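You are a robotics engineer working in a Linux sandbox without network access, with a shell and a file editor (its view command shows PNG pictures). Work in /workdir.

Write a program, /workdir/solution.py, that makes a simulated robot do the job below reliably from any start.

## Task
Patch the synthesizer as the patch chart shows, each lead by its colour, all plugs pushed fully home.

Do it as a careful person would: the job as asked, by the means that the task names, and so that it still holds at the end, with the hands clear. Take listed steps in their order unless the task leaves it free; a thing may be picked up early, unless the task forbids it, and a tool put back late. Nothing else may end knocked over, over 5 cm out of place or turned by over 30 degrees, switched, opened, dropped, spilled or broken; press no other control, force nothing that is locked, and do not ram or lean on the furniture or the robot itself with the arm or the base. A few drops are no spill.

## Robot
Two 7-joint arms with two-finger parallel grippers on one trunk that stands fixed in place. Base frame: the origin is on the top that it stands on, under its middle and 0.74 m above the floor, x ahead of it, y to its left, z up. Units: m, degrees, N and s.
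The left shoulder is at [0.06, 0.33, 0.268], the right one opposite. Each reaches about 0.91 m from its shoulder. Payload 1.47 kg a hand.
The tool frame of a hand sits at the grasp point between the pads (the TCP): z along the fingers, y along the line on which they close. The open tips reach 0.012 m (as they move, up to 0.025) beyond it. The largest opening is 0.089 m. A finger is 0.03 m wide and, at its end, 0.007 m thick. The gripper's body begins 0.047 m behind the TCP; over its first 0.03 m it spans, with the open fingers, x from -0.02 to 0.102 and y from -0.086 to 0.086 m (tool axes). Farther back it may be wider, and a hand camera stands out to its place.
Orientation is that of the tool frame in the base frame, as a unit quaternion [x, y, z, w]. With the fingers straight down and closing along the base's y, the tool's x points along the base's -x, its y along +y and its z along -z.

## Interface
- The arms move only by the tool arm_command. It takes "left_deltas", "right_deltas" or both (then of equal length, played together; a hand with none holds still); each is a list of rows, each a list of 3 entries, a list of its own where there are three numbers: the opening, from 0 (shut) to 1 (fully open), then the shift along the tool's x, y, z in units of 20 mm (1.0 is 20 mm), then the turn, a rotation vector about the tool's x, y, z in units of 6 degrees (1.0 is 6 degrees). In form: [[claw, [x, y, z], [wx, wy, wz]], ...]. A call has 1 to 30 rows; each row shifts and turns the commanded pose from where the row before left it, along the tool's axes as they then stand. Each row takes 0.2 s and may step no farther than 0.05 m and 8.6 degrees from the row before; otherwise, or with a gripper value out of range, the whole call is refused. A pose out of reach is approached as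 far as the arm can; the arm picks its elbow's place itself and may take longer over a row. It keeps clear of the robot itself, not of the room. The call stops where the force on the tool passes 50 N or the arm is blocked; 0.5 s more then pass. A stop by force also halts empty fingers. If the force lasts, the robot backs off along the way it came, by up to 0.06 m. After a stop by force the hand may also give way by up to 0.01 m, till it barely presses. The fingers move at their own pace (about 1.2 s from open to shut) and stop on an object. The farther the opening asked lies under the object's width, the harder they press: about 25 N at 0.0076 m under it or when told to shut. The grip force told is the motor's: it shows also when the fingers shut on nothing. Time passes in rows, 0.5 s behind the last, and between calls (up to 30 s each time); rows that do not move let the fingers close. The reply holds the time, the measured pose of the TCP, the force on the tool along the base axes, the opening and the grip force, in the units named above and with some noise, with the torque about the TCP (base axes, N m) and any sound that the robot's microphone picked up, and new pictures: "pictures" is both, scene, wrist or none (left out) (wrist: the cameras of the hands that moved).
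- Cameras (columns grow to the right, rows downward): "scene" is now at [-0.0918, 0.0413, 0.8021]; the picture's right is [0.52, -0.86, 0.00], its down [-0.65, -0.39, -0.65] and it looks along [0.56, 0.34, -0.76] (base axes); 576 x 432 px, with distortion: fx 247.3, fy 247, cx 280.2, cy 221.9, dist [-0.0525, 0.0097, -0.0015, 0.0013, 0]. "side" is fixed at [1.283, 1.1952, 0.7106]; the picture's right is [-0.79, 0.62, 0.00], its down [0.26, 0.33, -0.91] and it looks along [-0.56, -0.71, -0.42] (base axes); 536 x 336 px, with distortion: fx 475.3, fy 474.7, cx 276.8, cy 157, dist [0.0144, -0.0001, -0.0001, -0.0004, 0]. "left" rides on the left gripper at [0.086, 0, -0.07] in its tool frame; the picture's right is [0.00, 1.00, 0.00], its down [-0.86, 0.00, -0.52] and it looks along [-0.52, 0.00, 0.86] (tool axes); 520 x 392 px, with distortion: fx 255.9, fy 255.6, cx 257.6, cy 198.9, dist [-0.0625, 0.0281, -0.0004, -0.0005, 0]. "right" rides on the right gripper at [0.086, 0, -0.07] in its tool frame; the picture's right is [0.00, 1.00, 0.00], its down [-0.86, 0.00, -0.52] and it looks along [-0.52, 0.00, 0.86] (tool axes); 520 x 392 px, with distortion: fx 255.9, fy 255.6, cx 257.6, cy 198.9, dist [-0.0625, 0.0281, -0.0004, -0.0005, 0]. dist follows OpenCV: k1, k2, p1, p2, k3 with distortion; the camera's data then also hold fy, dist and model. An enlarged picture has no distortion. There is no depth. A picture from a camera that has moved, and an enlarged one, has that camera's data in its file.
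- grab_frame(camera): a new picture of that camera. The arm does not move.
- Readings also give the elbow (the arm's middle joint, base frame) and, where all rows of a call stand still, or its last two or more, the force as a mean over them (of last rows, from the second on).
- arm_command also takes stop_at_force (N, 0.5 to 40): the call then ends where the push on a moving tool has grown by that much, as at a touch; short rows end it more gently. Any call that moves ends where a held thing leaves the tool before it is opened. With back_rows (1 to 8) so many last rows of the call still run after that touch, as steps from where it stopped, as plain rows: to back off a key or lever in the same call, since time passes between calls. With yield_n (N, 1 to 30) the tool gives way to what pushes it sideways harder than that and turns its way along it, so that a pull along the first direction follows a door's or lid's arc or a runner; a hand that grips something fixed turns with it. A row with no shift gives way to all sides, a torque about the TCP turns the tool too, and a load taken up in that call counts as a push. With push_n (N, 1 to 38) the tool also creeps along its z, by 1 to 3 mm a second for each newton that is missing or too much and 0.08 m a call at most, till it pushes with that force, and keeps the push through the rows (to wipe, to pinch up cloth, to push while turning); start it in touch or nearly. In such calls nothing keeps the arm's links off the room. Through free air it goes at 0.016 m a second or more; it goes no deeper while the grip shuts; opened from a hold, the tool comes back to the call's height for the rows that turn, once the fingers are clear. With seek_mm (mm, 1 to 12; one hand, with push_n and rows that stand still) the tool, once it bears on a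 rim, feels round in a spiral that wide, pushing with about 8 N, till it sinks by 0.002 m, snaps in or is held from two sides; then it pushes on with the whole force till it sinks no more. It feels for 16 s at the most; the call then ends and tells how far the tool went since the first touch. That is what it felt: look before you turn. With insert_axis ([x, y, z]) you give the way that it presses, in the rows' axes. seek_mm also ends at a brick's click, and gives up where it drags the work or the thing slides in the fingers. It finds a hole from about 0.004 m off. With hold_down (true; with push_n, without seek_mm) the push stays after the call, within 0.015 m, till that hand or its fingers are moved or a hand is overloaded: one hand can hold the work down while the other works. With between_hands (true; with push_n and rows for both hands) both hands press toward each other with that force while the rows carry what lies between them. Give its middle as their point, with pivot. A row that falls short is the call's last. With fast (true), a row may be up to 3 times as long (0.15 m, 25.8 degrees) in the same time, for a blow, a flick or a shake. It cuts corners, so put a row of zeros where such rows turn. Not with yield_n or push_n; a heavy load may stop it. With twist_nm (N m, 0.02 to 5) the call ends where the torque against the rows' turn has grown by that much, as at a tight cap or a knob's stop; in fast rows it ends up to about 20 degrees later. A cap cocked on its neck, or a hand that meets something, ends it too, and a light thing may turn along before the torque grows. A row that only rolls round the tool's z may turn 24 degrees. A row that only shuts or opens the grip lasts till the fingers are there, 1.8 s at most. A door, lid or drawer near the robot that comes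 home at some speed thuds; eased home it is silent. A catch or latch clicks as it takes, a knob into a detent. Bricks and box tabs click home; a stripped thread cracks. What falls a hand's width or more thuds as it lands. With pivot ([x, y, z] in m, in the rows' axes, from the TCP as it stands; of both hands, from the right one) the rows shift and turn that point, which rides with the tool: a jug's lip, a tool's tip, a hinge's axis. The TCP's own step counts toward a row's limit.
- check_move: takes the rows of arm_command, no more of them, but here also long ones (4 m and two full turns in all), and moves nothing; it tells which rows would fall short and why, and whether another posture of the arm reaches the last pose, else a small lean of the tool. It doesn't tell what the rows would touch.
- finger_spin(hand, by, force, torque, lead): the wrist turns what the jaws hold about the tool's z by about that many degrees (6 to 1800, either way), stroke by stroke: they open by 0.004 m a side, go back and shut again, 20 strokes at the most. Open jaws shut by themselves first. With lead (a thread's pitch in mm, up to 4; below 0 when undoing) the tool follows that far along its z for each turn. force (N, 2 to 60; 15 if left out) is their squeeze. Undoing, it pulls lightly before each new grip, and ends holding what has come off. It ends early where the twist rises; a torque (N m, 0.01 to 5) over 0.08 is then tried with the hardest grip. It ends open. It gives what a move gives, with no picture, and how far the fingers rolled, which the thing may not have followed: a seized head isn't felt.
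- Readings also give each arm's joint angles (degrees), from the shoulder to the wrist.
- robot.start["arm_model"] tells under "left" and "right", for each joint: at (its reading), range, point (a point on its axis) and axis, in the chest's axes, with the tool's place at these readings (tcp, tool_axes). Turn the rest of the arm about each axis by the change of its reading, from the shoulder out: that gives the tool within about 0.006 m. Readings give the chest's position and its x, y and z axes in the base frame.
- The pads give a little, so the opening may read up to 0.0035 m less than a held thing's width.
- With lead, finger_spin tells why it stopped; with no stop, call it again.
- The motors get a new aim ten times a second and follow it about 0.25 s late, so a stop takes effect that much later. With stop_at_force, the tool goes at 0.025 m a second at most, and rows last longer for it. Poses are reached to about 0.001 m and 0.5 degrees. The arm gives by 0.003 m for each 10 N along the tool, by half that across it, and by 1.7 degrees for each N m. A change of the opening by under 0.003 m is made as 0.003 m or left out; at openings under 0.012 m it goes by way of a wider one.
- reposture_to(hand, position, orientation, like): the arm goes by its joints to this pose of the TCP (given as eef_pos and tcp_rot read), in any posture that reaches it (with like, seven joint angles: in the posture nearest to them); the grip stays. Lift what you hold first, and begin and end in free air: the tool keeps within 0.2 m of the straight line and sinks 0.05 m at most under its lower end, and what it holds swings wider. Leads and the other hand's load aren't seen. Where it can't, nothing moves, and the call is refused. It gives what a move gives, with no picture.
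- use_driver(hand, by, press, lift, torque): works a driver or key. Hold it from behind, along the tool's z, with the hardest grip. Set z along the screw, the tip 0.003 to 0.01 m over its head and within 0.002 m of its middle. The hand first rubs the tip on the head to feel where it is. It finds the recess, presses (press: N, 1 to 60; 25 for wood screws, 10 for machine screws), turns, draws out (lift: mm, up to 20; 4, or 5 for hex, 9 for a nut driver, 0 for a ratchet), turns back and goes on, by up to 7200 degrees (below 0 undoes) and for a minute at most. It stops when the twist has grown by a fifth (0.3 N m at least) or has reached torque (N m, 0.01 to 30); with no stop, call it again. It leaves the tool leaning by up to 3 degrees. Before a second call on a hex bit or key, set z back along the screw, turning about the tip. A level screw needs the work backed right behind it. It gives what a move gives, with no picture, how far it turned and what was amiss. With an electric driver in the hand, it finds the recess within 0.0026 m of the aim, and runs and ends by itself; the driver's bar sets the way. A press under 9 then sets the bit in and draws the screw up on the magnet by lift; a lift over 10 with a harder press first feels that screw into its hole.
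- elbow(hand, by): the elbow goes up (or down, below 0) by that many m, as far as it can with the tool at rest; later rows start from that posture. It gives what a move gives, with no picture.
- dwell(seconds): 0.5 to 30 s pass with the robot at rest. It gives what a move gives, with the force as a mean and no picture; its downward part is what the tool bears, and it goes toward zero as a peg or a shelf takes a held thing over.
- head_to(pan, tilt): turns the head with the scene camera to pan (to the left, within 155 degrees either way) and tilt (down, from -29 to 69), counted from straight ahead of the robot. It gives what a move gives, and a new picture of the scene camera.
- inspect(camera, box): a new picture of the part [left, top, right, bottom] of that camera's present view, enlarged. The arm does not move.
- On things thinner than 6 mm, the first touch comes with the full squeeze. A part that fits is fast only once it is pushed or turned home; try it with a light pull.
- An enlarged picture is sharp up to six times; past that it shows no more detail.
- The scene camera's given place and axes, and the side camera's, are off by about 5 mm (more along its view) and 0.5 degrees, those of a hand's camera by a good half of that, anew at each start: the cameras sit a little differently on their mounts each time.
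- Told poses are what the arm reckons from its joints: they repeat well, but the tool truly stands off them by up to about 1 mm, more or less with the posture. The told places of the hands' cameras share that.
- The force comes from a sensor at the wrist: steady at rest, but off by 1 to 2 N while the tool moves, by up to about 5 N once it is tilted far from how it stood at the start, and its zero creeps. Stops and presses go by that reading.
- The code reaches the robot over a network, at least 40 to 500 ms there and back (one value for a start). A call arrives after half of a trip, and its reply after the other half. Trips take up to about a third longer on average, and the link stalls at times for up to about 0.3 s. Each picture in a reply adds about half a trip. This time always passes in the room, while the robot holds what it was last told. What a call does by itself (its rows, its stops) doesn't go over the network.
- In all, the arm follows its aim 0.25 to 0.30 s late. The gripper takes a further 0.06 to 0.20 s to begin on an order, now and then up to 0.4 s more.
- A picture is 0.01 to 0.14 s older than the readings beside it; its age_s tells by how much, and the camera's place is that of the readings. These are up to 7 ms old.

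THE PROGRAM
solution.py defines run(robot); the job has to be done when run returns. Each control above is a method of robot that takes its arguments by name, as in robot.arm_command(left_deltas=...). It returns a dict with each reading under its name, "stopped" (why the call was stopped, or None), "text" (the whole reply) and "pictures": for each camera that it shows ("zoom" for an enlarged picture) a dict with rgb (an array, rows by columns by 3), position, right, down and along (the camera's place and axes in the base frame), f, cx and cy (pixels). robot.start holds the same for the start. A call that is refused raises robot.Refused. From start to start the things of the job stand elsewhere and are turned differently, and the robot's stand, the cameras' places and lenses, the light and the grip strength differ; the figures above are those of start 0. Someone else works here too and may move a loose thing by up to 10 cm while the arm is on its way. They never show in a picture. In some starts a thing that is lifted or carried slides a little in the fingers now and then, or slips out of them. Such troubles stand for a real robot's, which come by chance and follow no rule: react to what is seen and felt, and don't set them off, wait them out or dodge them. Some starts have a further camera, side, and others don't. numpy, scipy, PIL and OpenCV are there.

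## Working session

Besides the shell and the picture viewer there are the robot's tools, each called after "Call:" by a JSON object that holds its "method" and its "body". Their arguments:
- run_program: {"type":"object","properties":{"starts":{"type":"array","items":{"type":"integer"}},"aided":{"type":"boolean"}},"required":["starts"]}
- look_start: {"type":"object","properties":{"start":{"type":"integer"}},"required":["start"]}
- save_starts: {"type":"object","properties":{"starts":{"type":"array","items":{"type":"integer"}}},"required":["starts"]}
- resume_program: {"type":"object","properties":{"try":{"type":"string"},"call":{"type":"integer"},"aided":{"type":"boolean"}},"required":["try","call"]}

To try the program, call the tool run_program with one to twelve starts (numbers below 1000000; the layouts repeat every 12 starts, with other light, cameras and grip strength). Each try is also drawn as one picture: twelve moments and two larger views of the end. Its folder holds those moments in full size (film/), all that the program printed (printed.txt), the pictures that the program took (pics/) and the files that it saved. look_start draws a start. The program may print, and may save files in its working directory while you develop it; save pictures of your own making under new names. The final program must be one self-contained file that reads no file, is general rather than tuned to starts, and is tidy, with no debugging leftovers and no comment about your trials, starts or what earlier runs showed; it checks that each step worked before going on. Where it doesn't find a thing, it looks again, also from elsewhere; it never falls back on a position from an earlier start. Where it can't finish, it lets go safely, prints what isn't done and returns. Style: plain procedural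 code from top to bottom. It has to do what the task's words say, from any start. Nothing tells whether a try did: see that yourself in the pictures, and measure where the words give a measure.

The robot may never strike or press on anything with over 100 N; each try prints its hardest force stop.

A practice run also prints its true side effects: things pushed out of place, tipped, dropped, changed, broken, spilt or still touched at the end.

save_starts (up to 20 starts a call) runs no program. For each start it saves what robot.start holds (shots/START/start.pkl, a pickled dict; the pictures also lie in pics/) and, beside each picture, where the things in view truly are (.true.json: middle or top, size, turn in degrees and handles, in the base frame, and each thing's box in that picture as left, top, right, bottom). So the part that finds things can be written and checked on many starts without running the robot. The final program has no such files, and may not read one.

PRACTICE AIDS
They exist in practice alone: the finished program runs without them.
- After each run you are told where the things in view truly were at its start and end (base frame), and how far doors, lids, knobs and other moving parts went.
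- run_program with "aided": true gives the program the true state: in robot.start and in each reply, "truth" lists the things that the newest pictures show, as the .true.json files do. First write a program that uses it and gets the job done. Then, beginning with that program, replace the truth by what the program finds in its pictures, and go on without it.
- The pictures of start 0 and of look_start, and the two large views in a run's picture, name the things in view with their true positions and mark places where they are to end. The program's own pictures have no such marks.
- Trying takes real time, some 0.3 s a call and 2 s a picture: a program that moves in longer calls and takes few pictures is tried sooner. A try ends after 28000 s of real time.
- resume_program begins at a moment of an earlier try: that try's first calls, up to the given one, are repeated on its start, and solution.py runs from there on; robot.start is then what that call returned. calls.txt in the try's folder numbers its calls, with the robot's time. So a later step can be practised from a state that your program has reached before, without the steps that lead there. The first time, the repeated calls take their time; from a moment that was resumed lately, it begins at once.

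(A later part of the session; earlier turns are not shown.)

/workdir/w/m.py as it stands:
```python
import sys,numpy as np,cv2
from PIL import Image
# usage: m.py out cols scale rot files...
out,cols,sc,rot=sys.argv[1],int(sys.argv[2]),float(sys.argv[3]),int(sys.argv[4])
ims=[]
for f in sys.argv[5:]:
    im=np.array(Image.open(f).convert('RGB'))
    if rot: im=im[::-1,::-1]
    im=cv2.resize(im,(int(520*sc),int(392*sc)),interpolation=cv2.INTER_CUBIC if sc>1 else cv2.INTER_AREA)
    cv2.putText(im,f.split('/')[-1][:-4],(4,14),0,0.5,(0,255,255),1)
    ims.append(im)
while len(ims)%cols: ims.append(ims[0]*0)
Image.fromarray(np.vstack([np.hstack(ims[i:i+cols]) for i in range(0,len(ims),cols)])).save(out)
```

```bash
cd /workdir; p=runs/007_start0; cat $p/printed.txt; python3 w/m.py w/a.png 4 0.95 1 $(ls $p/pics/*.png | sort | tail -n 4)
```

```text
cmd [-1.2, 0.33, 0.79] [0.1, -0.92, 0.32]
47.8 [0.4827, 0.0451, 0.068] [1.0, 0.014, 0.004, 0.004] [13.1, -0.9, -2.8] [-0.01, -0.4, 0.06] 0.0141 25.2 None []
     R [0.3252, 0.0348, 0.0804] [-0.2, 0.4, -0.6] [51.9, 21.2, -18.6, 119.4, 10.2, 40.2, 28.4]
cmd [-1.2, 0.27, 0.46] [0.37, -0.36, 0.32]
48.8 [0.4821, 0.0446, 0.068] [1.0, 0.01, 0.003, -0.001] [15.3, -2.4, -4.0] [-0.07, -0.46, 0.13] 0.0141 25.0 None []
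     R [0.3252, 0.0348, 0.0804] [-0.4, 0.6, -0.2] [52.1, 21.4, -18.6, 119.1, 9.8, 40.7, 28.4]
cmd [-1.2, 0.16, 0.6] [-0.09, -0.28, -0.04]
49.7 [0.482, 0.0446, 0.0676] [1.0, 0.011, -0.001, -0.002] [16.3, -1.0, -2.5] [-0.04, -0.53, 0.05] 0.0141 24.8 None []
     R [0.3251, 0.0348, 0.0804] [-0.2, 0.6, -0.6] [51.9, 21.7, -18.5, 118.5, 10.0, 41.5, 28.3]
cmd [-1.2, -0.01, 0.18] [-0.18, 0.09, 0.05]
50.6 [0.4812, 0.045, 0.0679] [1.0, 0.012, 0.004, 0.003] [18.3, -1.4, -2.8] [-0.04, -0.49, 0.09] 0.0141 24.9 None []
     R [0.3251, 0.0348, 0.0804] [-1.0, 0.5, 0.0] [51.9, 21.1, -18.5, 119.5, 10.2, 40.3, 28.3]
cmd [-1.2, 0.3, 0.4] [0.28, -0.36, 0.14]
51.5 [0.4812, 0.0447, 0.0676] [1.0, 0.01, 0.001, 0.002] [19.0, -2.1, -3.7] [-0.03, -0.59, 0.12] 0.0141 24.8 None []
     R [0.3251, 0.0348, 0.0804] [-0.9, 0.7, -0.4] [51.8, 21.3, -18.3, 119.1, 10.2, 40.9, 28.0]
cmd [-1.2, 0.2, 0.32] [0.18, -0.09, -0.04]
52.4 [0.4787, 0.0445, 0.0676] [1.0, 0.01, -0.001, -0.002] [16.9, -0.5, -2.9] [0.0, -0.5, 0.04] 0.0141 24.7 None []
     R [0.3251, 0.0348, 0.0804] [-1.6, -0.1, 0.5] [52.1, 21.2, -18.4, 119.2, 9.8, 41.3, 28.5]
cmd [-1.2, -0.08, 0.23] [-0.18, 0.09, -0.04]
53.4 [0.477, 0.0446, 0.0677] [1.0, 0.01, -0.002, -0.003] [16.5, -1.0, -2.9] [-0.04, -0.52, 0.07] 0.0141 25.0 None []
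     R [0.325, 0.0348, 0.0804] [-1.3, 0.3, 0.1] [52.2, 21.1, -18.4, 119.4, 9.7, 41.2, 28.7]
cmd [-1.2, 0.06, 0.29] [-0.28, 0.18, -0.04]
54.3 [0.4762, 0.0446, 0.0678] [1.0, 0.01, 0.0, 0.001] [15.7, 0.5, 0.3] [0.0, -0.34, 0.0] 0.0141 24.5 None []
     R [0.325, 0.0348, 0.0804] [-1.6, 0.3, -0.1] [52.2, 20.7, -18.3, 120.0, 9.9, 40.6, 28.5]
cmd [-1.2, -0.11, -0.04] [0.09, 0.0, -0.04]
55.3 [0.4742, 0.0444, 0.0678] [1.0, 0.01, 0.0, 0.001] [15.8, -0.7, -0.2] [-0.02, -0.35, 0.05] 0.0141 24.4 None []
     R [0.325, 0.0348, 0.0804] [-1.4, 0.4, -0.4] [52.3, 20.5, -18.3, 120.3, 9.9, 40.5, 28.6]
cmd [-1.2, -0.06, 0.02] [0.09, 0.0, -0.04]
56.2 [0.4739, 0.0442, 0.0678] [1.0, 0.009, -0.002, -0.003] [15.2, 0.2, 0.1] [0.0, -0.36, -0.02] 0.0141 25.4 None []
     R [0.325, 0.0348, 0.0804] [-1.5, 0.5, -0.3] [52.4, 20.7, -18.4, 119.9, 9.5, 41.1, 29.0]
cmd [-1.2, -0.29, -0.01] [-0.28, 0.18, -0.13]
57.1 [0.4725, 0.0446, 0.0681] [1.0, 0.01, 0.0, 0.001] [15.5, -0.4, 0.2] [0.01, -0.32, 0.04] 0.0141 25.2 None ['heard: snap']
     R [0.325, 0.0348, 0.0804] [-1.6, 0.5, -0.6] [52.4, 20.2, -18.3, 120.7, 9.8, 40.4, 28.8]
cmd [-1.2, 0.04, 0.16] [0.09, 0.0, -0.04]
58.1 [0.4718, 0.0447, 0.068] [1.0, 0.01, 0.0, 0.002] [15.8, -1.1, -0.5] [-0.03, -0.33, 0.06] 0.0141 24.9 None []
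     R [0.3249, 0.0348, 0.0804] [-1.9, 0.4, -0.3] [52.4, 20.1, -18.3, 120.9, 9.8, 40.2, 28.9]
cmd [-1.2, 0.19, 0.18] [0.18, 0.0, -0.04]
59.1 [0.4713, 0.0446, 0.0681] [1.0, 0.011, 0.002, -0.001] [19.3, -1.0, -2.0] [-0.05, -0.46, -0.01] 0.0141 24.8 None []
     R [0.3249, 0.0348, 0.0804] [-2.3, 0.0, 0.2] [52.7, 20.0, -18.4, 121.0, 9.3, 40.1, 29.4]
cmd [-1.2, 0.14, 0.42] [-0.09, -0.18, 0.05]
60.0 [0.4712, 0.0444, 0.0679] [1.0, 0.01, 0.003, 0.001] [18.9, 0.6, 0.3] [0.04, -0.5, -0.05] 0.0141 24.7 None []
     R [0.3249, 0.0348, 0.0804] [-2.4, 0.2, 0.5] [52.7, 19.9, -18.4, 121.2, 9.5, 40.0, 29.3]
cmd [-1.2, -0.17, 0.02] [0.09, -0.27, -0.04]
61.0 [0.4712, 0.0444, 0.068] [1.0, 0.011, 0.002, 0.001] [21.8, -0.8, -1.6] [-0.02, -0.6, -0.03] 0.0141 24.9 None []
     R [0.3249, 0.0348, 0.0804] [-2.1, 0.2, -0.1] [52.6, 19.9, -18.3, 121.2, 9.5, 40.0, 29.3]
cmd [-1.2, 0.0, 0.31] [0.09, -0.18, 0.05]
61.9 [0.4703, 0.0446, 0.0682] [1.0, 0.011, 0.003, 0.002] [23.7, -1.8, -2.4] [-0.06, -0.58, -0.02] 0.0141 25.2 None []
     R [0.3244, 0.0348, 0.0804] [-3.2, 0.3, -0.2] [52.7, 19.7, -18.3, 121.4, 9.6, 39.8, 29.3]
cmd [-1.2, 0.26, 0.53] [0.19, -0.27, 0.05]
62.8 [0.4702, 0.0445, 0.0682] [1.0, 0.011, 0.003, 0.0] [24.9, -2.2, -3.4] [-0.07, -0.64, -0.06] 0.0141 24.6 None []
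     R [0.3243, 0.0348, 0.0804] [-3.7, 0.0, 0.2] [52.8, 19.8, -18.4, 121.2, 9.3, 40.0, 29.7]
cmd [-1.2, 0.25, 0.65] [0.0, -0.27, 0.05]
63.7 [0.4699, 0.0444, 0.0682] [1.0, 0.012, -0.001, -0.002] [25.3, -1.0, -1.5] [-0.03, -0.7, -0.09] 0.0141 25.0 None []
     R [0.324, 0.0347, 0.0806] [-4.6, -0.8, 0.6] [52.7, 20.0, -18.3, 120.9, 9.4, 40.6, 29.6]
cmd [-1.2, 0.05, 0.42] [-0.18, 0.09, 0.14]
64.7 [0.4691, 0.0444, 0.0685] [1.0, 0.01, -0.002, 0.002] [26.9, -1.9, -2.4] [-0.04, -0.64, -0.02] 0.0141 25.0 None []
     R [0.3231, 0.0348, 0.0804] [-5.8, -0.7, 1.2] [52.5, 19.8, -18.1, 121.1, 9.8, 40.4, 28.9]
cmd [-1.2, 0.17, 0.71] [0.18, 0.19, -0.04]
65.7 [0.469, 0.0443, 0.0685] [1.0, 0.01, -0.002, 0.0] [27.7, -1.5, -1.3] [-0.07, -0.57, -0.08] 0.0141 25.3 None []
     R [0.3231, 0.0349, 0.0804] [-6.0, -0.7, 1.1] [52.6, 19.9, -18.2, 121.1, 9.6, 40.5, 29.2]
cmd [-1.2, 0.07, 0.58] [-0.0, 0.18, -0.04]
66.6 [0.4688, 0.0444, 0.0685] [1.0, 0.011, 0.0, 0.001] [28.2, -0.5, 0.7] [0.01, -0.47, -0.13] 0.0141 24.8 None []
     R [0.3231, 0.0349, 0.0804] [-6.2, -0.8, 1.1] [52.6, 19.7, -18.2, 121.3, 9.6, 40.2, 29.4]
cmd [-1.2, 0.01, 0.34] [0.09, 0.0, 0.05]
67.5 [0.4682, 0.0443, 0.0684] [1.0, 0.009, 0.003, 0.0] [29.9, -1.5, -1.0] [-0.06, -0.6, -0.06] 0.0141 24.7 None []
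     R [0.3228, 0.0349, 0.0804] [-6.3, -0.6, 1.3] [52.9, 19.5, -18.3, 121.8, 9.1, 39.7, 29.7]
cmd [-1.2, 0.08, 0.48] [0.0, -0.27, -0.13]
68.4 [0.4669, 0.0439, 0.0683] [1.0, 0.01, 0.003, 0.001] [29.9, -0.7, -0.6] [-0.03, -0.63, -0.14] 0.0141 24.9 None []
     R [0.3221, 0.035, 0.0802] [-7.5, -1.1, 1.7] [53.0, 19.4, -18.2, 121.9, 9.2, 39.7, 29.8]
cmd [-1.2, -0.24, 0.37] [0.09, -0.27, -0.04]
69.3 [0.4664, 0.0437, 0.0682] [1.0, 0.011, 0.0, -0.003] [30.5, -0.7, 0.6] [0.04, -0.67, -0.19] 0.0141 24.8 None []
     R [0.3221, 0.035, 0.0802] [-7.6, -1.0, 1.7] [53.0, 19.6, -18.3, 121.5, 9.0, 40.4, 30.0]
71.0 [0.4671, 0.0436, 0.0673] [1.0, 0.007, -0.016, -0.008] [2.7, 4.6, 13.3] [0.08, -0.18, -0.08] 0.0141 25.1 None []
73.0 [0.4671, 0.0436, 0.0674] [1.0, 0.007, -0.015, -0.008] [0.0, 0.0, -0.1] [0.0, 0.0, 0.0] 0.0195 0.1 None []
74.0 [0.4664, 0.0428, 0.0883] [1.0, 0.006, -0.024, -0.008] [-0.4, -0.2, 0.2] [0.03, -0.06, 0.0] 0.0195 0.0 None []
74.50859236717224
```

View /workdir/w/a.png

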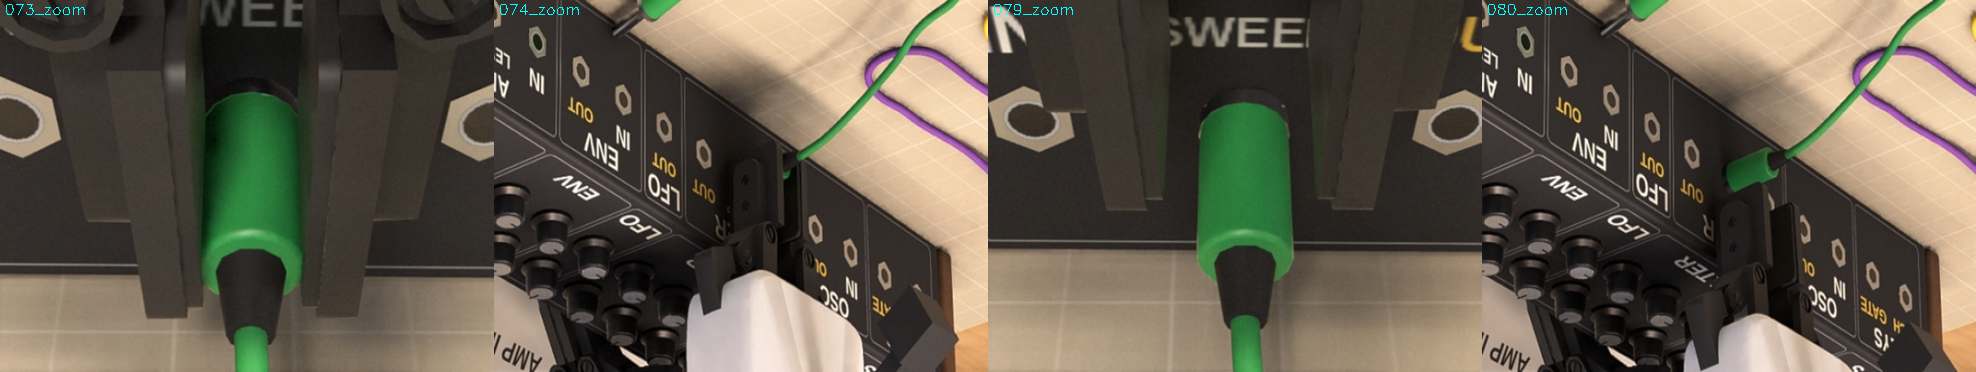

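```bash
cd /workdir; ls; ls w runs; cat w/base.py w/kin.py w/head.py w/cam.py
```

```text
pics
runs
shots
solution.py
start0
w
runs:
002_start0
003_start0
004_start0
005_start0
006_start0
007_start0

w:
a.png
b.png
base.py
cam.py
exp.py
head.py
kin.py
m.py
mont.py
scene0.png
scene1.png
scene2.png
side0.png
side1.png
side2.png
t1.py
t2.py
t3.py
t4.py
t5.py
t6.py
t7.py
t8.py
import numpy as np, cv2, pickle, time
from scipy.spatial.transform import Rotation as Rot

def pose(r, hand):
    return np.array(r[hand+'_eef_pos']), Rot.from_quat(r[hand+'_tcp_rot']).as_matrix()

def down(yaw, tilt=0.0):
    """tool pointing down, its x at yaw; tilt>0 swings fingers toward -x of tool"""
    R0 = np.array([[1,0,0],[0,-1,0],[0,0,-1.0]])
    return Rot.from_euler('z', yaw, degrees=True).as_matrix() @ R0 @ Rot.from_euler('y', -tilt, degrees=True).as_matrix()

def rows_between(p0,R0,p1,R1,claw,step=0.04,turn=8.0):
    rv = Rot.from_matrix(R0.T@R1).as_rotvec()
    n = int(max(1,np.ceil(np.linalg.norm(p1-p0)/step),np.ceil(np.degrees(np.linalg.norm(rv))/turn)))
    rows=[];R=R0
    for i in range(n):
        rows.append([claw,list(R.T@(p1-p0)/n/0.02),list(np.degrees(rv)/n/6)])
        R=R@Rot.from_rotvec(rv/n).as_matrix()
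    return rows
S={}
def go(robot,hand,p,R,claw,**kw):
    p0,R0=pose(S['r'],hand)
    rows=rows_between(p0,R0,np.array(p,float),R,claw,kw.pop('step',0.04))
    for i in range(0,len(rows),30):
        S['r']=robot.arm_command(**{hand+'_deltas':rows[i:i+30]},**kw)
    r=S['r']
    p2,R2=pose(r,hand)
    print('go',hand,np.round(p,4),'err',np.round((p2-p)*1000,1),np.round(np.degrees(Rot.from_matrix(R.T@R2).as_rotvec()),2),r['stopped'],r[hand+'_joint angles'],r[hand+'_contact_force'],r[hand+'_grip_width'],r['time'])
    return r
import numpy as np, pickle
from scipy.spatial.transform import Rotation as Rot
def rotm(a,t):
    K=np.array([[0,-a[2],a[1]],[a[2],0,-a[0]],[-a[1],a[0],0]]); return np.eye(3)+np.sin(t)*K+(1-np.cos(t))*K@K
class Arm:
    def __init__(s,st,hand):
        m=st['arm_model'][hand]; c=np.array(st['chest position'])
        s.at=np.array(m['at']); s.P=np.array(m['point'])+c; s.A=np.array(m['axis']); s.A/=np.linalg.norm(s.A,axis=1,keepdims=True)
        s.tcp=np.array(m['tcp'])+c; s.T=Rot.from_matrix(np.array(m['tool_axes']).T).as_matrix(); s.rng=np.array(m['range'])
    def fk(s,q):
        R=np.eye(3);t=np.zeros(3);P=[];A=[]
        for i in range(7):
            P.append(R@s.P[i]+t);A.append(R@s.A[i])
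            Ri=rotm(s.A[i],np.radians(q[i]-s.at[i])); t=t+R@(s.P[i]-Ri@s.P[i]); R=R@Ri
        return R@s.tcp+t,R@s.T,np.array(P),np.array(A)
    def jac(s,q):
        p,R,P,A=s.fk(q); return p,R,np.vstack([np.cross(A,p-P).T,A.T])
    def ik(s,q,p1,R1,W=None,it=30):
        q=np.array(q,float); W=np.ones(7) if W is None else W
        for _ in range(it):
            p,R,J=s.jac(q); e=np.r_[p1-p,Rot.from_matrix(R1@R.T).as_rotvec()]
            if np.abs(e).max()<1e-5: break
            q+=np.degrees(W*(J.T@np.linalg.solve((J*W)@J.T+1e-5*np.eye(6),e)))
        return q
    def path(s,q,p1,R1,W=None,n=30):
        p0,R0,_,_=s.fk(q); rv=Rot.from_matrix(R0.T@R1).as_rotvec()
        for i in range(1,n+1): q=s.ik(q,p0+(p1-p0)*i/n,R0@Rot.from_rotvec(rv*i/n).as_matrix(),W)
        return q
import numpy as np, cv2, pickle, time
from scipy.spatial.transform import Rotation as Rot

def pose(r, hand):
    return np.array(r[hand+'_eef_pos']), Rot.from_quat(r[hand+'_tcp_rot']).as_matrix()

def down(yaw, tilt=0.0):
    """tool pointing down, its x at yaw; tilt>0 swings fingers toward -x of tool"""
    R0 = np.array([[1,0,0],[0,-1,0],[0,0,-1.0]])
    return Rot.from_euler('z', yaw, degrees=True).as_matrix() @ R0 @ Rot.from_euler('y', -tilt, degrees=True).as_matrix()

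def rows_between(p0,R0,p1,R1,claw,step=0.04,turn=8.0):
    rv = Rot.from_matrix(R0.T@R1).as_rotvec()
    n = int(max(1,np.ceil(np.linalg.norm(p1-p0)/step),np.ceil(np.degrees(np.linalg.norm(rv))/turn)))
    rows=[];R=R0
    for i in range(n):
        rows.append([claw,list(R.T@(p1-p0)/n/0.02),list(np.degrees(rv)/n/6)])
        R=R@Rot.from_rotvec(rv/n).as_matrix()
    return rows
S={}
def go(robot,hand,p,R,claw,**kw):
    p0,R0=pose(S['r'],hand)
    rows=rows_between(p0,R0,np.array(p,float),R,claw,kw.pop('step',0.04))
    for i in range(0,len(rows),30):
        S['r']=robot.arm_command(**{hand+'_deltas':rows[i:i+30]},**kw)
    r=S['r']
    p2,R2=pose(r,hand)
    print('go',hand,np.round(p,4),'err',np.round((p2-p)*1000,1),np.round(np.degrees(Rot.from_matrix(R.T@R2).as_rotvec()),2),r['stopped'],r[hand+'_joint angles'],r[hand+'_contact_force'],r[hand+'_grip_width'],r['time'])
    return r
def rotm(a,t):
    K=np.array([[0,-a[2],a[1]],[a[2],0,-a[0]],[-a[1],a[0],0]]); return np.eye(3)+np.sin(t)*K+(1-np.cos(t))*K@K
class Arm:
    def __init__(s,st,hand):
        m=st['arm_model'][hand]; c=np.array(st['chest position'])
        s.at=np.array(m['at']); s.P=np.array(m['point'])+c; s.A=np.array(m['axis']); s.A/=np.linalg.norm(s.A,axis=1,keepdims=True)
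        s.tcp=np.array(m['tcp'])+c; s.T=Rot.from_matrix(np.array(m['tool_axes']).T).as_matrix(); s.rng=np.array(m['range'])
    def fk(s,q):
        R=np.eye(3);t=np.zeros(3);P=[];A=[]
        for i in range(7):
            P.append(R@s.P[i]+t);A.append(R@s.A[i])
            Ri=rotm(s.A[i],np.radians(q[i]-s.at[i])); t=t+R@(s.P[i]-Ri@s.P[i]); R=R@Ri
        return R@s.tcp+t,R@s.T,np.array(P),np.array(A)
    def jac(s,q):
        p,R,P,A=s.fk(q); return p,R,np.vstack([np.cross(A,p-P).T,A.T])
    def ik(s,q,p1,R1,W=None,it=30):
        q=np.array(q,float); W=np.ones(7) if W is None else W
        for _ in range(it):
            p,R,J=s.jac(q); e=np.r_[p1-p,Rot.from_matrix(R1@R.T).as_rotvec()]
            if np.abs(e).max()<1e-5: break
            q+=np.degrees(W*(J.T@np.linalg.solve((J*W)@J.T+1e-5*np.eye(6),e)))
        return q
    def path(s,q,p1,R1,W=None,n=30):
        p0,R0,_,_=s.fk(q); rv=Rot.from_matrix(R0.T@R1).as_rotvec()
        for i in range(1,n+1): q=s.ik(q,p0+(p1-p0)*i/n,R0@Rot.from_rotvec(rv*i/n).as_matrix(),W)
        return q
def swivel(robot,a,hand,j1):
    r=S['r'];q=np.array(r[hand+'_joint angles']);p,R=pose(r,hand)
    pm,Rm,_,_=a.fk(q)
    W=np.array([0,1,1,1,1,1,1.])
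    for t in np.linspace(q[0],j1,12)[1:]:
        q[0]=t;q=a.ik(q,pm,Rm,W)
    r=S['r']=robot.reposture_to(hand=hand,position=list(p),orientation=r[hand+'_tcp_rot'],like=list(q))
    print('swivel',q.round(1),r[hand+'_joint angles'],r['time'],r[hand+'_eef_pos'])
def side(robot,X,h=45):
    c=np.array([[-0.7858,0.6184,0.0],[0.2575,0.3272,-0.9092],[-0.5623,-0.7145,-0.4164]])@(np.array(X)-[1.283,1.1952,0.7106])
    u,v=276.8+475*c[0]/c[2],157+475*c[1]/c[2]
    robot.inspect(camera='side',box=[int(u-h*1.6),max(0,int(v-h)),int(u+h*1.6),int(v+h)])
def show(r,hand='left'):
    S['r']=r
    print(r['time'],r[hand+'_eef_pos'],r[hand+'_tcp_rot'],r[hand+'_contact_force'],r[hand+'_wrist_torque'],r[hand+'_grip_width'],r[hand+'_finger_force'],r['stopped'],[l for l in r['text'].split('\n') if not l.startswith(('left_','right_','chest','head','time','left joints','right joints'))])
Z=[0,0,0]
def jgo(robot,a,hand,p,R,j1,dry=False):
    r=S['r'];q=np.array(r[hand+'_joint angles']);p0,R0,_,_=a.fk(q)
    W=np.array([0,1,1,1,1,1,1.]);rv=Rot.from_matrix(R0.T@R).as_rotvec();q0=q[0]
    for t in np.linspace(0,1,30)[1:]:
        q[0]=q0+(j1-q0)*t;q=a.ik(q,p0+(np.array(p)-p0)*t,R0@Rot.from_rotvec(rv*t).as_matrix(),W)
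    if dry: S['r']={hand+'_joint angles':q}; print(q.round(1)); return
    r=S['r']=robot.reposture_to(hand=hand,position=[float(v) for v in p],orientation=list(Rot.from_matrix(R).as_quat()),like=list(q))
    print('jgo',q.round(1),r[hand+'_joint angles'],r['time'],r[hand+'_eef_pos'],r['stopped'])
import numpy as np, cv2, json
from PIL import Image
def load(path):
    p=json.load(open(path+'.json'))
    for k in ('position','right','down','along','dist'):
        if k in p: p[k]=np.array(p[k],float)
    p['rgb']=np.array(Image.open(path+'.png').convert('RGB'))
    return p
def KD(p):
    return np.array([[p['f'],0,p['cx']],[0,p.get('fy',p['f']),p['cy']],[0,0,1.]]), np.array(p.get('dist',np.zeros(5)),float)
def axes(p): return np.array([p['right'],p['down'],p['along']])
def proj(p,X):
    X=np.asarray(X,float); c=(X.reshape(-1,3)-p['position'])@axes(p).T
    K,D=KD(p); x=c[:,0]/c[:,2]; y=c[:,1]/c[:,2]; r=x*x+y*y
    g=1+D[0]*r+D[1]*r*r+D[4]*r**3
    u=x*g+2*D[2]*x*y+D[3]*(r+2*x*x); v=y*g+D[2]*(r+2*y*y)+2*D[3]*x*y
    return np.stack([u*K[0,0]+K[0,2],v*K[1,1]+K[1,2]],-1).reshape(X.shape[:-1]+(2,))
def ray(p,uv):
    K,D=KD(p); n=cv2.undistortPoints(np.asarray(uv,float).reshape(-1,1,2),K,D).reshape(-1,2)
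    d=np.c_[n,np.ones(len(n))]@axes(p); return (d/np.linalg.norm(d,axis=1,keepdims=True)).reshape(np.shape(uv)[:-1]+(3,))
def tri(obs):
    A=np.zeros((3,3));b=np.zeros(3)
    for p,uv in obs:
        d=ray(p,np.array(uv,float));M=np.eye(3)-np.outer(d,d);A+=M;b+=M@p['position']
    X=np.linalg.solve(A,b); return X,[np.round(proj(p,X)-uv,1) for p,uv in obs]
def onplane(p,uv,n,d):
    r=ray(p,np.array(uv,float)); t=(d-p['position']@n)/(r@n); return p['position']+r*np.asarray(t)[...,None]
def rect(p,o,ex,ey,w,h,s):
    g=np.stack(np.meshgrid(np.arange(w)*s,np.arange(h)*s),-1)
    X=np.array(o)+g[...,:1]*np.array(ex)+g[...,1:]*np.array(ey)
    uv=proj(p,X).astype(np.float32)
    return cv2.remap(p['rgb'],uv[...,0],uv[...,1],cv2.INTER_CUBIC)
```

```bash
cd /workdir; cat solution.py | tail -n 120; cat w/t5.py; cat w/m.py
```

```text
import numpy as np, cv2, pickle, time
from scipy.spatial.transform import Rotation as Rot

def pose(r, hand):
    return np.array(r[hand+'_eef_pos']), Rot.from_quat(r[hand+'_tcp_rot']).as_matrix()

def down(yaw, tilt=0.0):
    """tool pointing down, its x at yaw; tilt>0 swings fingers toward -x of tool"""
    R0 = np.array([[1,0,0],[0,-1,0],[0,0,-1.0]])
    return Rot.from_euler('z', yaw, degrees=True).as_matrix() @ R0 @ Rot.from_euler('y', -tilt, degrees=True).as_matrix()

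def rows_between(p0,R0,p1,R1,claw,step=0.04,turn=8.0):
    rv = Rot.from_matrix(R0.T@R1).as_rotvec()
    n = int(max(1,np.ceil(np.linalg.norm(p1-p0)/step),np.ceil(np.degrees(np.linalg.norm(rv))/turn)))
    rows=[];R=R0
    for i in range(n):
        rows.append([claw,list(R.T@(p1-p0)/n/0.02),list(np.degrees(rv)/n/6)])
        R=R@Rot.from_rotvec(rv/n).as_matrix()
    return rows
S={}
def go(robot,hand,p,R,claw,**kw):
    p0,R0=pose(S['r'],hand)
    rows=rows_between(p0,R0,np.array(p,float),R,claw,kw.pop('step',0.04))
    for i in range(0,len(rows),30):
        S['r']=robot.arm_command(**{hand+'_deltas':rows[i:i+30]},**kw)
    r=S['r']
    p2,R2=pose(r,hand)
    print('go',hand,np.round(p,4),'err',np.round((p2-p)*1000,1),np.round(np.degrees(Rot.from_matrix(R.T@R2).as_rotvec()),2),r['stopped'],r[hand+'_joint angles'],r[hand+'_contact_force'],r[hand+'_grip_width'],r['time'])
    return r
def rotm(a,t):
    K=np.array([[0,-a[2],a[1]],[a[2],0,-a[0]],[-a[1],a[0],0]]); return np.eye(3)+np.sin(t)*K+(1-np.cos(t))*K@K
class Arm:
    def __init__(s,st,hand):
        m=st['arm_model'][hand]; c=np.array(st['chest position'])
        s.at=np.array(m['at']); s.P=np.array(m['point'])+c; s.A=np.array(m['axis']); s.A/=np.linalg.norm(s.A,axis=1,keepdims=True)
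        s.tcp=np.array(m['tcp'])+c; s.T=Rot.from_matrix(np.array(m['tool_axes']).T).as_matrix(); s.rng=np.array(m['range'])
    def fk(s,q):
        R=np.eye(3);t=np.zeros(3);P=[];A=[]
        for i in range(7):
            P.append(R@s.P[i]+t);A.append(R@s.A[i])
            Ri=rotm(s.A[i],np.radians(q[i]-s.at[i])); t=t+R@(s.P[i]-Ri@s.P[i]); R=R@Ri
        return R@s.tcp+t,R@s.T,np.array(P),np.array(A)
    def jac(s,q):
        p,R,P,A=s.fk(q); return p,R,np.vstack([np.cross(A,p-P).T,A.T])
    def ik(s,q,p1,R1,W=None,it=30):
        q=np.array(q,float); W=np.ones(7) if W is None else W
        for _ in range(it):
            p,R,J=s.jac(q); e=np.r_[p1-p,Rot.from_matrix(R1@R.T).as_rotvec()]
            if np.abs(e).max()<1e-5: break
            q+=np.degrees(W*(J.T@np.linalg.solve((J*W)@J.T+1e-5*np.eye(6),e)))
        return q
    def path(s,q,p1,R1,W=None,n=30):
        p0,R0,_,_=s.fk(q); rv=Rot.from_matrix(R0.T@R1).as_rotvec()
        for i in range(1,n+1): q=s.ik(q,p0+(p1-p0)*i/n,R0@Rot.from_rotvec(rv*i/n).as_matrix(),W)
        return q
def swivel(robot,a,hand,j1):
    r=S['r'];q=np.array(r[hand+'_joint angles']);p,R=pose(r,hand)
    pm,Rm,_,_=a.fk(q)
    W=np.array([0,1,1,1,1,1,1.])
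    for t in np.linspace(q[0],j1,12)[1:]:
        q[0]=t;q=a.ik(q,pm,Rm,W)
    r=S['r']=robot.reposture_to(hand=hand,position=list(p),orientation=r[hand+'_tcp_rot'],like=list(q))
    print('swivel',q.round(1),r[hand+'_joint angles'],r['time'],r[hand+'_eef_pos'])
def side(robot,X,h=45):
    c=np.array([[-0.7858,0.6184,0.0],[0.2575,0.3272,-0.9092],[-0.5623,-0.7145,-0.4164]])@(np.array(X)-[1.283,1.1952,0.7106])
    u,v=276.8+475*c[0]/c[2],157+475*c[1]/c[2]
    robot.inspect(camera='side',box=[int(u-h*1.6),max(0,int(v-h)),int(u+h*1.6),int(v+h)])
def show(r,hand='left'):
    S['r']=r
    print(r['time'],r[hand+'_eef_pos'],r[hand+'_tcp_rot'],r[hand+'_contact_force'],r[hand+'_wrist_torque'],r[hand+'_grip_width'],r[hand+'_finger_force'],r['stopped'],[l for l in r['text'].split('\n') if not l.startswith(('left_','right_','chest','head','time','left joints','right joints'))])
Z=[0,0,0]
def jgo(robot,a,hand,p,R,j1,dry=False):
    r=S['r'];q=np.array(r[hand+'_joint angles']);p0,R0,_,_=a.fk(q)
    W=np.array([0,1,1,1,1,1,1.]);rv=Rot.from_matrix(R0.T@R).as_rotvec();q0=q[0]
    for t in np.linspace(0,1,30)[1:]:
        q[0]=q0+(j1-q0)*t;q=a.ik(q,p0+(np.array(p)-p0)*t,R0@Rot.from_rotvec(rv*t).as_matrix(),W)
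    if dry: S['r']={hand+'_joint angles':q}; print(q.round(1)); return
    r=S['r']=robot.reposture_to(hand=hand,position=[float(v) for v in p],orientation=list(Rot.from_matrix(R).as_quat()),like=list(q))
    print('jgo',q.round(1),r[hand+'_joint angles'],r['time'],r[hand+'_eef_pos'],r['stopped'])
def run(robot):
    S['r']=robot.start
    t0=time.time()
    J=np.array([0.4515,0.0453,0.0465])
    r=robot.start
    pref=np.array([0.4831,0.0449,0.0678]); Rref=down(1.2)
    for i in range(24):
        p,R=pose(r,'left'); F=Rref.T@np.array(r['left_contact_force']); e=Rref.T@(pref-p)
        rv=np.degrees(Rot.from_matrix(R.T@Rref).as_rotvec())
        d=e*0.6+F*0.00012; d[0]=-0.0012
        r=robot.arm_command(left_deltas=[[0,list(d/0.02),list(rv*0.8/6)]]);print('cmd',(d*1000).round(2).tolist(),(rv*0.8).round(2).tolist());show(r); print('     R',r['right_eef_pos'],r['right_contact_force'],r['left_joint angles'])
        if r['left_contact_force'][0]>36: break
    robot.inspect(camera='left',box=[190,210,326,312])
    side(robot,J,25)
    show(robot.arm_command(left_deltas=[[0,[0.7,0,0],Z]]))
    show(robot.arm_command(left_deltas=[[0.22,Z,Z]]))
    show(robot.arm_command(left_deltas=[[0.22,[0.2,0,-1.5],Z]]))
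    robot.inspect(camera='left',box=[190,180,326,282])
    side(robot,J,25)
    print(time.time()-t0)
import sys; sys.path.insert(0,'w')
from kin import *; from base import down
np.set_printoptions(precision=3,suppress=True,linewidth=200)
st=pickle.load(open('shots/0/start.pkl','rb')); a=Arm(st,'left')
PT=np.array([(0,0),(0.05,0),(0.09,0),(0.09,0.035),(0.09,0.07),(0.09,0.105),(0.045,0.06),(0.045,0.13),(0,0.06),(0,0.11),(0,0.16),(0,0.22),(0,0.28)])
def clear(q,corner):
    h=-np.radians(q[0]); t=np.radians(q[1])
    u=np.array([np.sin(t)*np.cos(h),np.sin(t)*np.sin(h),np.cos(t)]); w=np.array([np.sin(h),-np.cos(h),0])
    B=np.array([0.06,0.33,0.268])+PT[:,:1]*w+PT[:,1:]*u
    o=np.array(corner); dn=np.array([0.42,0,-0.906])
    d=B-o; y=np.minimum(d[:,1],0); s=np.clip(d@dn,0,0.29)
    return np.linalg.norm(d-y[:,None]*[0,1,0]-s[:,None]*dn,axis=1).min()-0.05
print(clear([33,56.3],[0.103,0.217,0.263]),clear([45.2,55.1],[0.103,0.217,0.263]),clear([63.2,72],[0.1126,0.2066,0.261]))
for corner in ([0.137,0.249,0.263],[0.10,0.235,0.263],[0.105,0.205,0.263]):
  print(corner)
  print('   ',*['%4d'%j for j in range(-60,121,10)])
  for j2 in range(-60,91,10):
    print('%3d'%j2,*['%4d'%(1000*clear([j1,j2],corner)) for j1 in range(-60,121,10)])
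def family(q,p,R):
    out=[q]
    for sg in (1,-1):
        qq=q.copy(); prev=None
        for i in range(40):
            J=a.jac(qq)[2]; n=np.linalg.svd(J)[2][-1]
            if prev is None: n*=sg
            elif n@prev<0: n=-n
            prev=n; qq=a.ik(qq+n*6,p,R); out.append(qq)
    return out
corner=[0.12,0.24,0.263]
for x in (0.48,0.56,0.64):
  for y in (0.4,0.3,0.2,0.15,0.1,0.05,0,-0.05,-0.1):
    p=np.array([x,y,0.03]);R=down(0)
    q=a.path(np.array([73.7, 36.9, -54.3, 106.0, 35.9, 56.1, 3.7]),p,R,n=8)
    if np.linalg.norm(a.fk(q)[0]-p)>1e-3: print(x,y,'unreachable'); continue
    F=[f for f in family(q,p,R) if 10<f[0]<170 and abs(f[2])<170 and abs(f[4])<170 and f[1]>0]; c=[clear(f,corner) for f in F]; i=np.argmax(c)
    print(x,y,'nominal %.3f'%clear(q,corner),q.round(),'best %.3f'%c[i],F[i].round())
import sys,numpy as np,cv2
from PIL import Image
# usage: m.py out cols scale rot files...
out,cols,sc,rot=sys.argv[1],int(sys.argv[2]),float(sys.argv[3]),int(sys.argv[4])
ims=[]
for f in sys.argv[5:]:
    im=np.array(Image.open(f).convert('RGB'))
    if rot: im=im[::-1,::-1]
    im=cv2.resize(im,(int(520*sc),int(392*sc)),interpolation=cv2.INTER_CUBIC if sc>1 else cv2.INTER_AREA)
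    cv2.putText(im,f.split('/')[-1][:-4],(4,14),0,0.5,(0,255,255),1)
    ims.append(im)
while len(ims)%cols: ims.append(ims[0]*0)
Image.fromarray(np.vstack([np.hstack(ims[i:i+cols]) for i in range(0,len(ims),cols)])).save(out)
```

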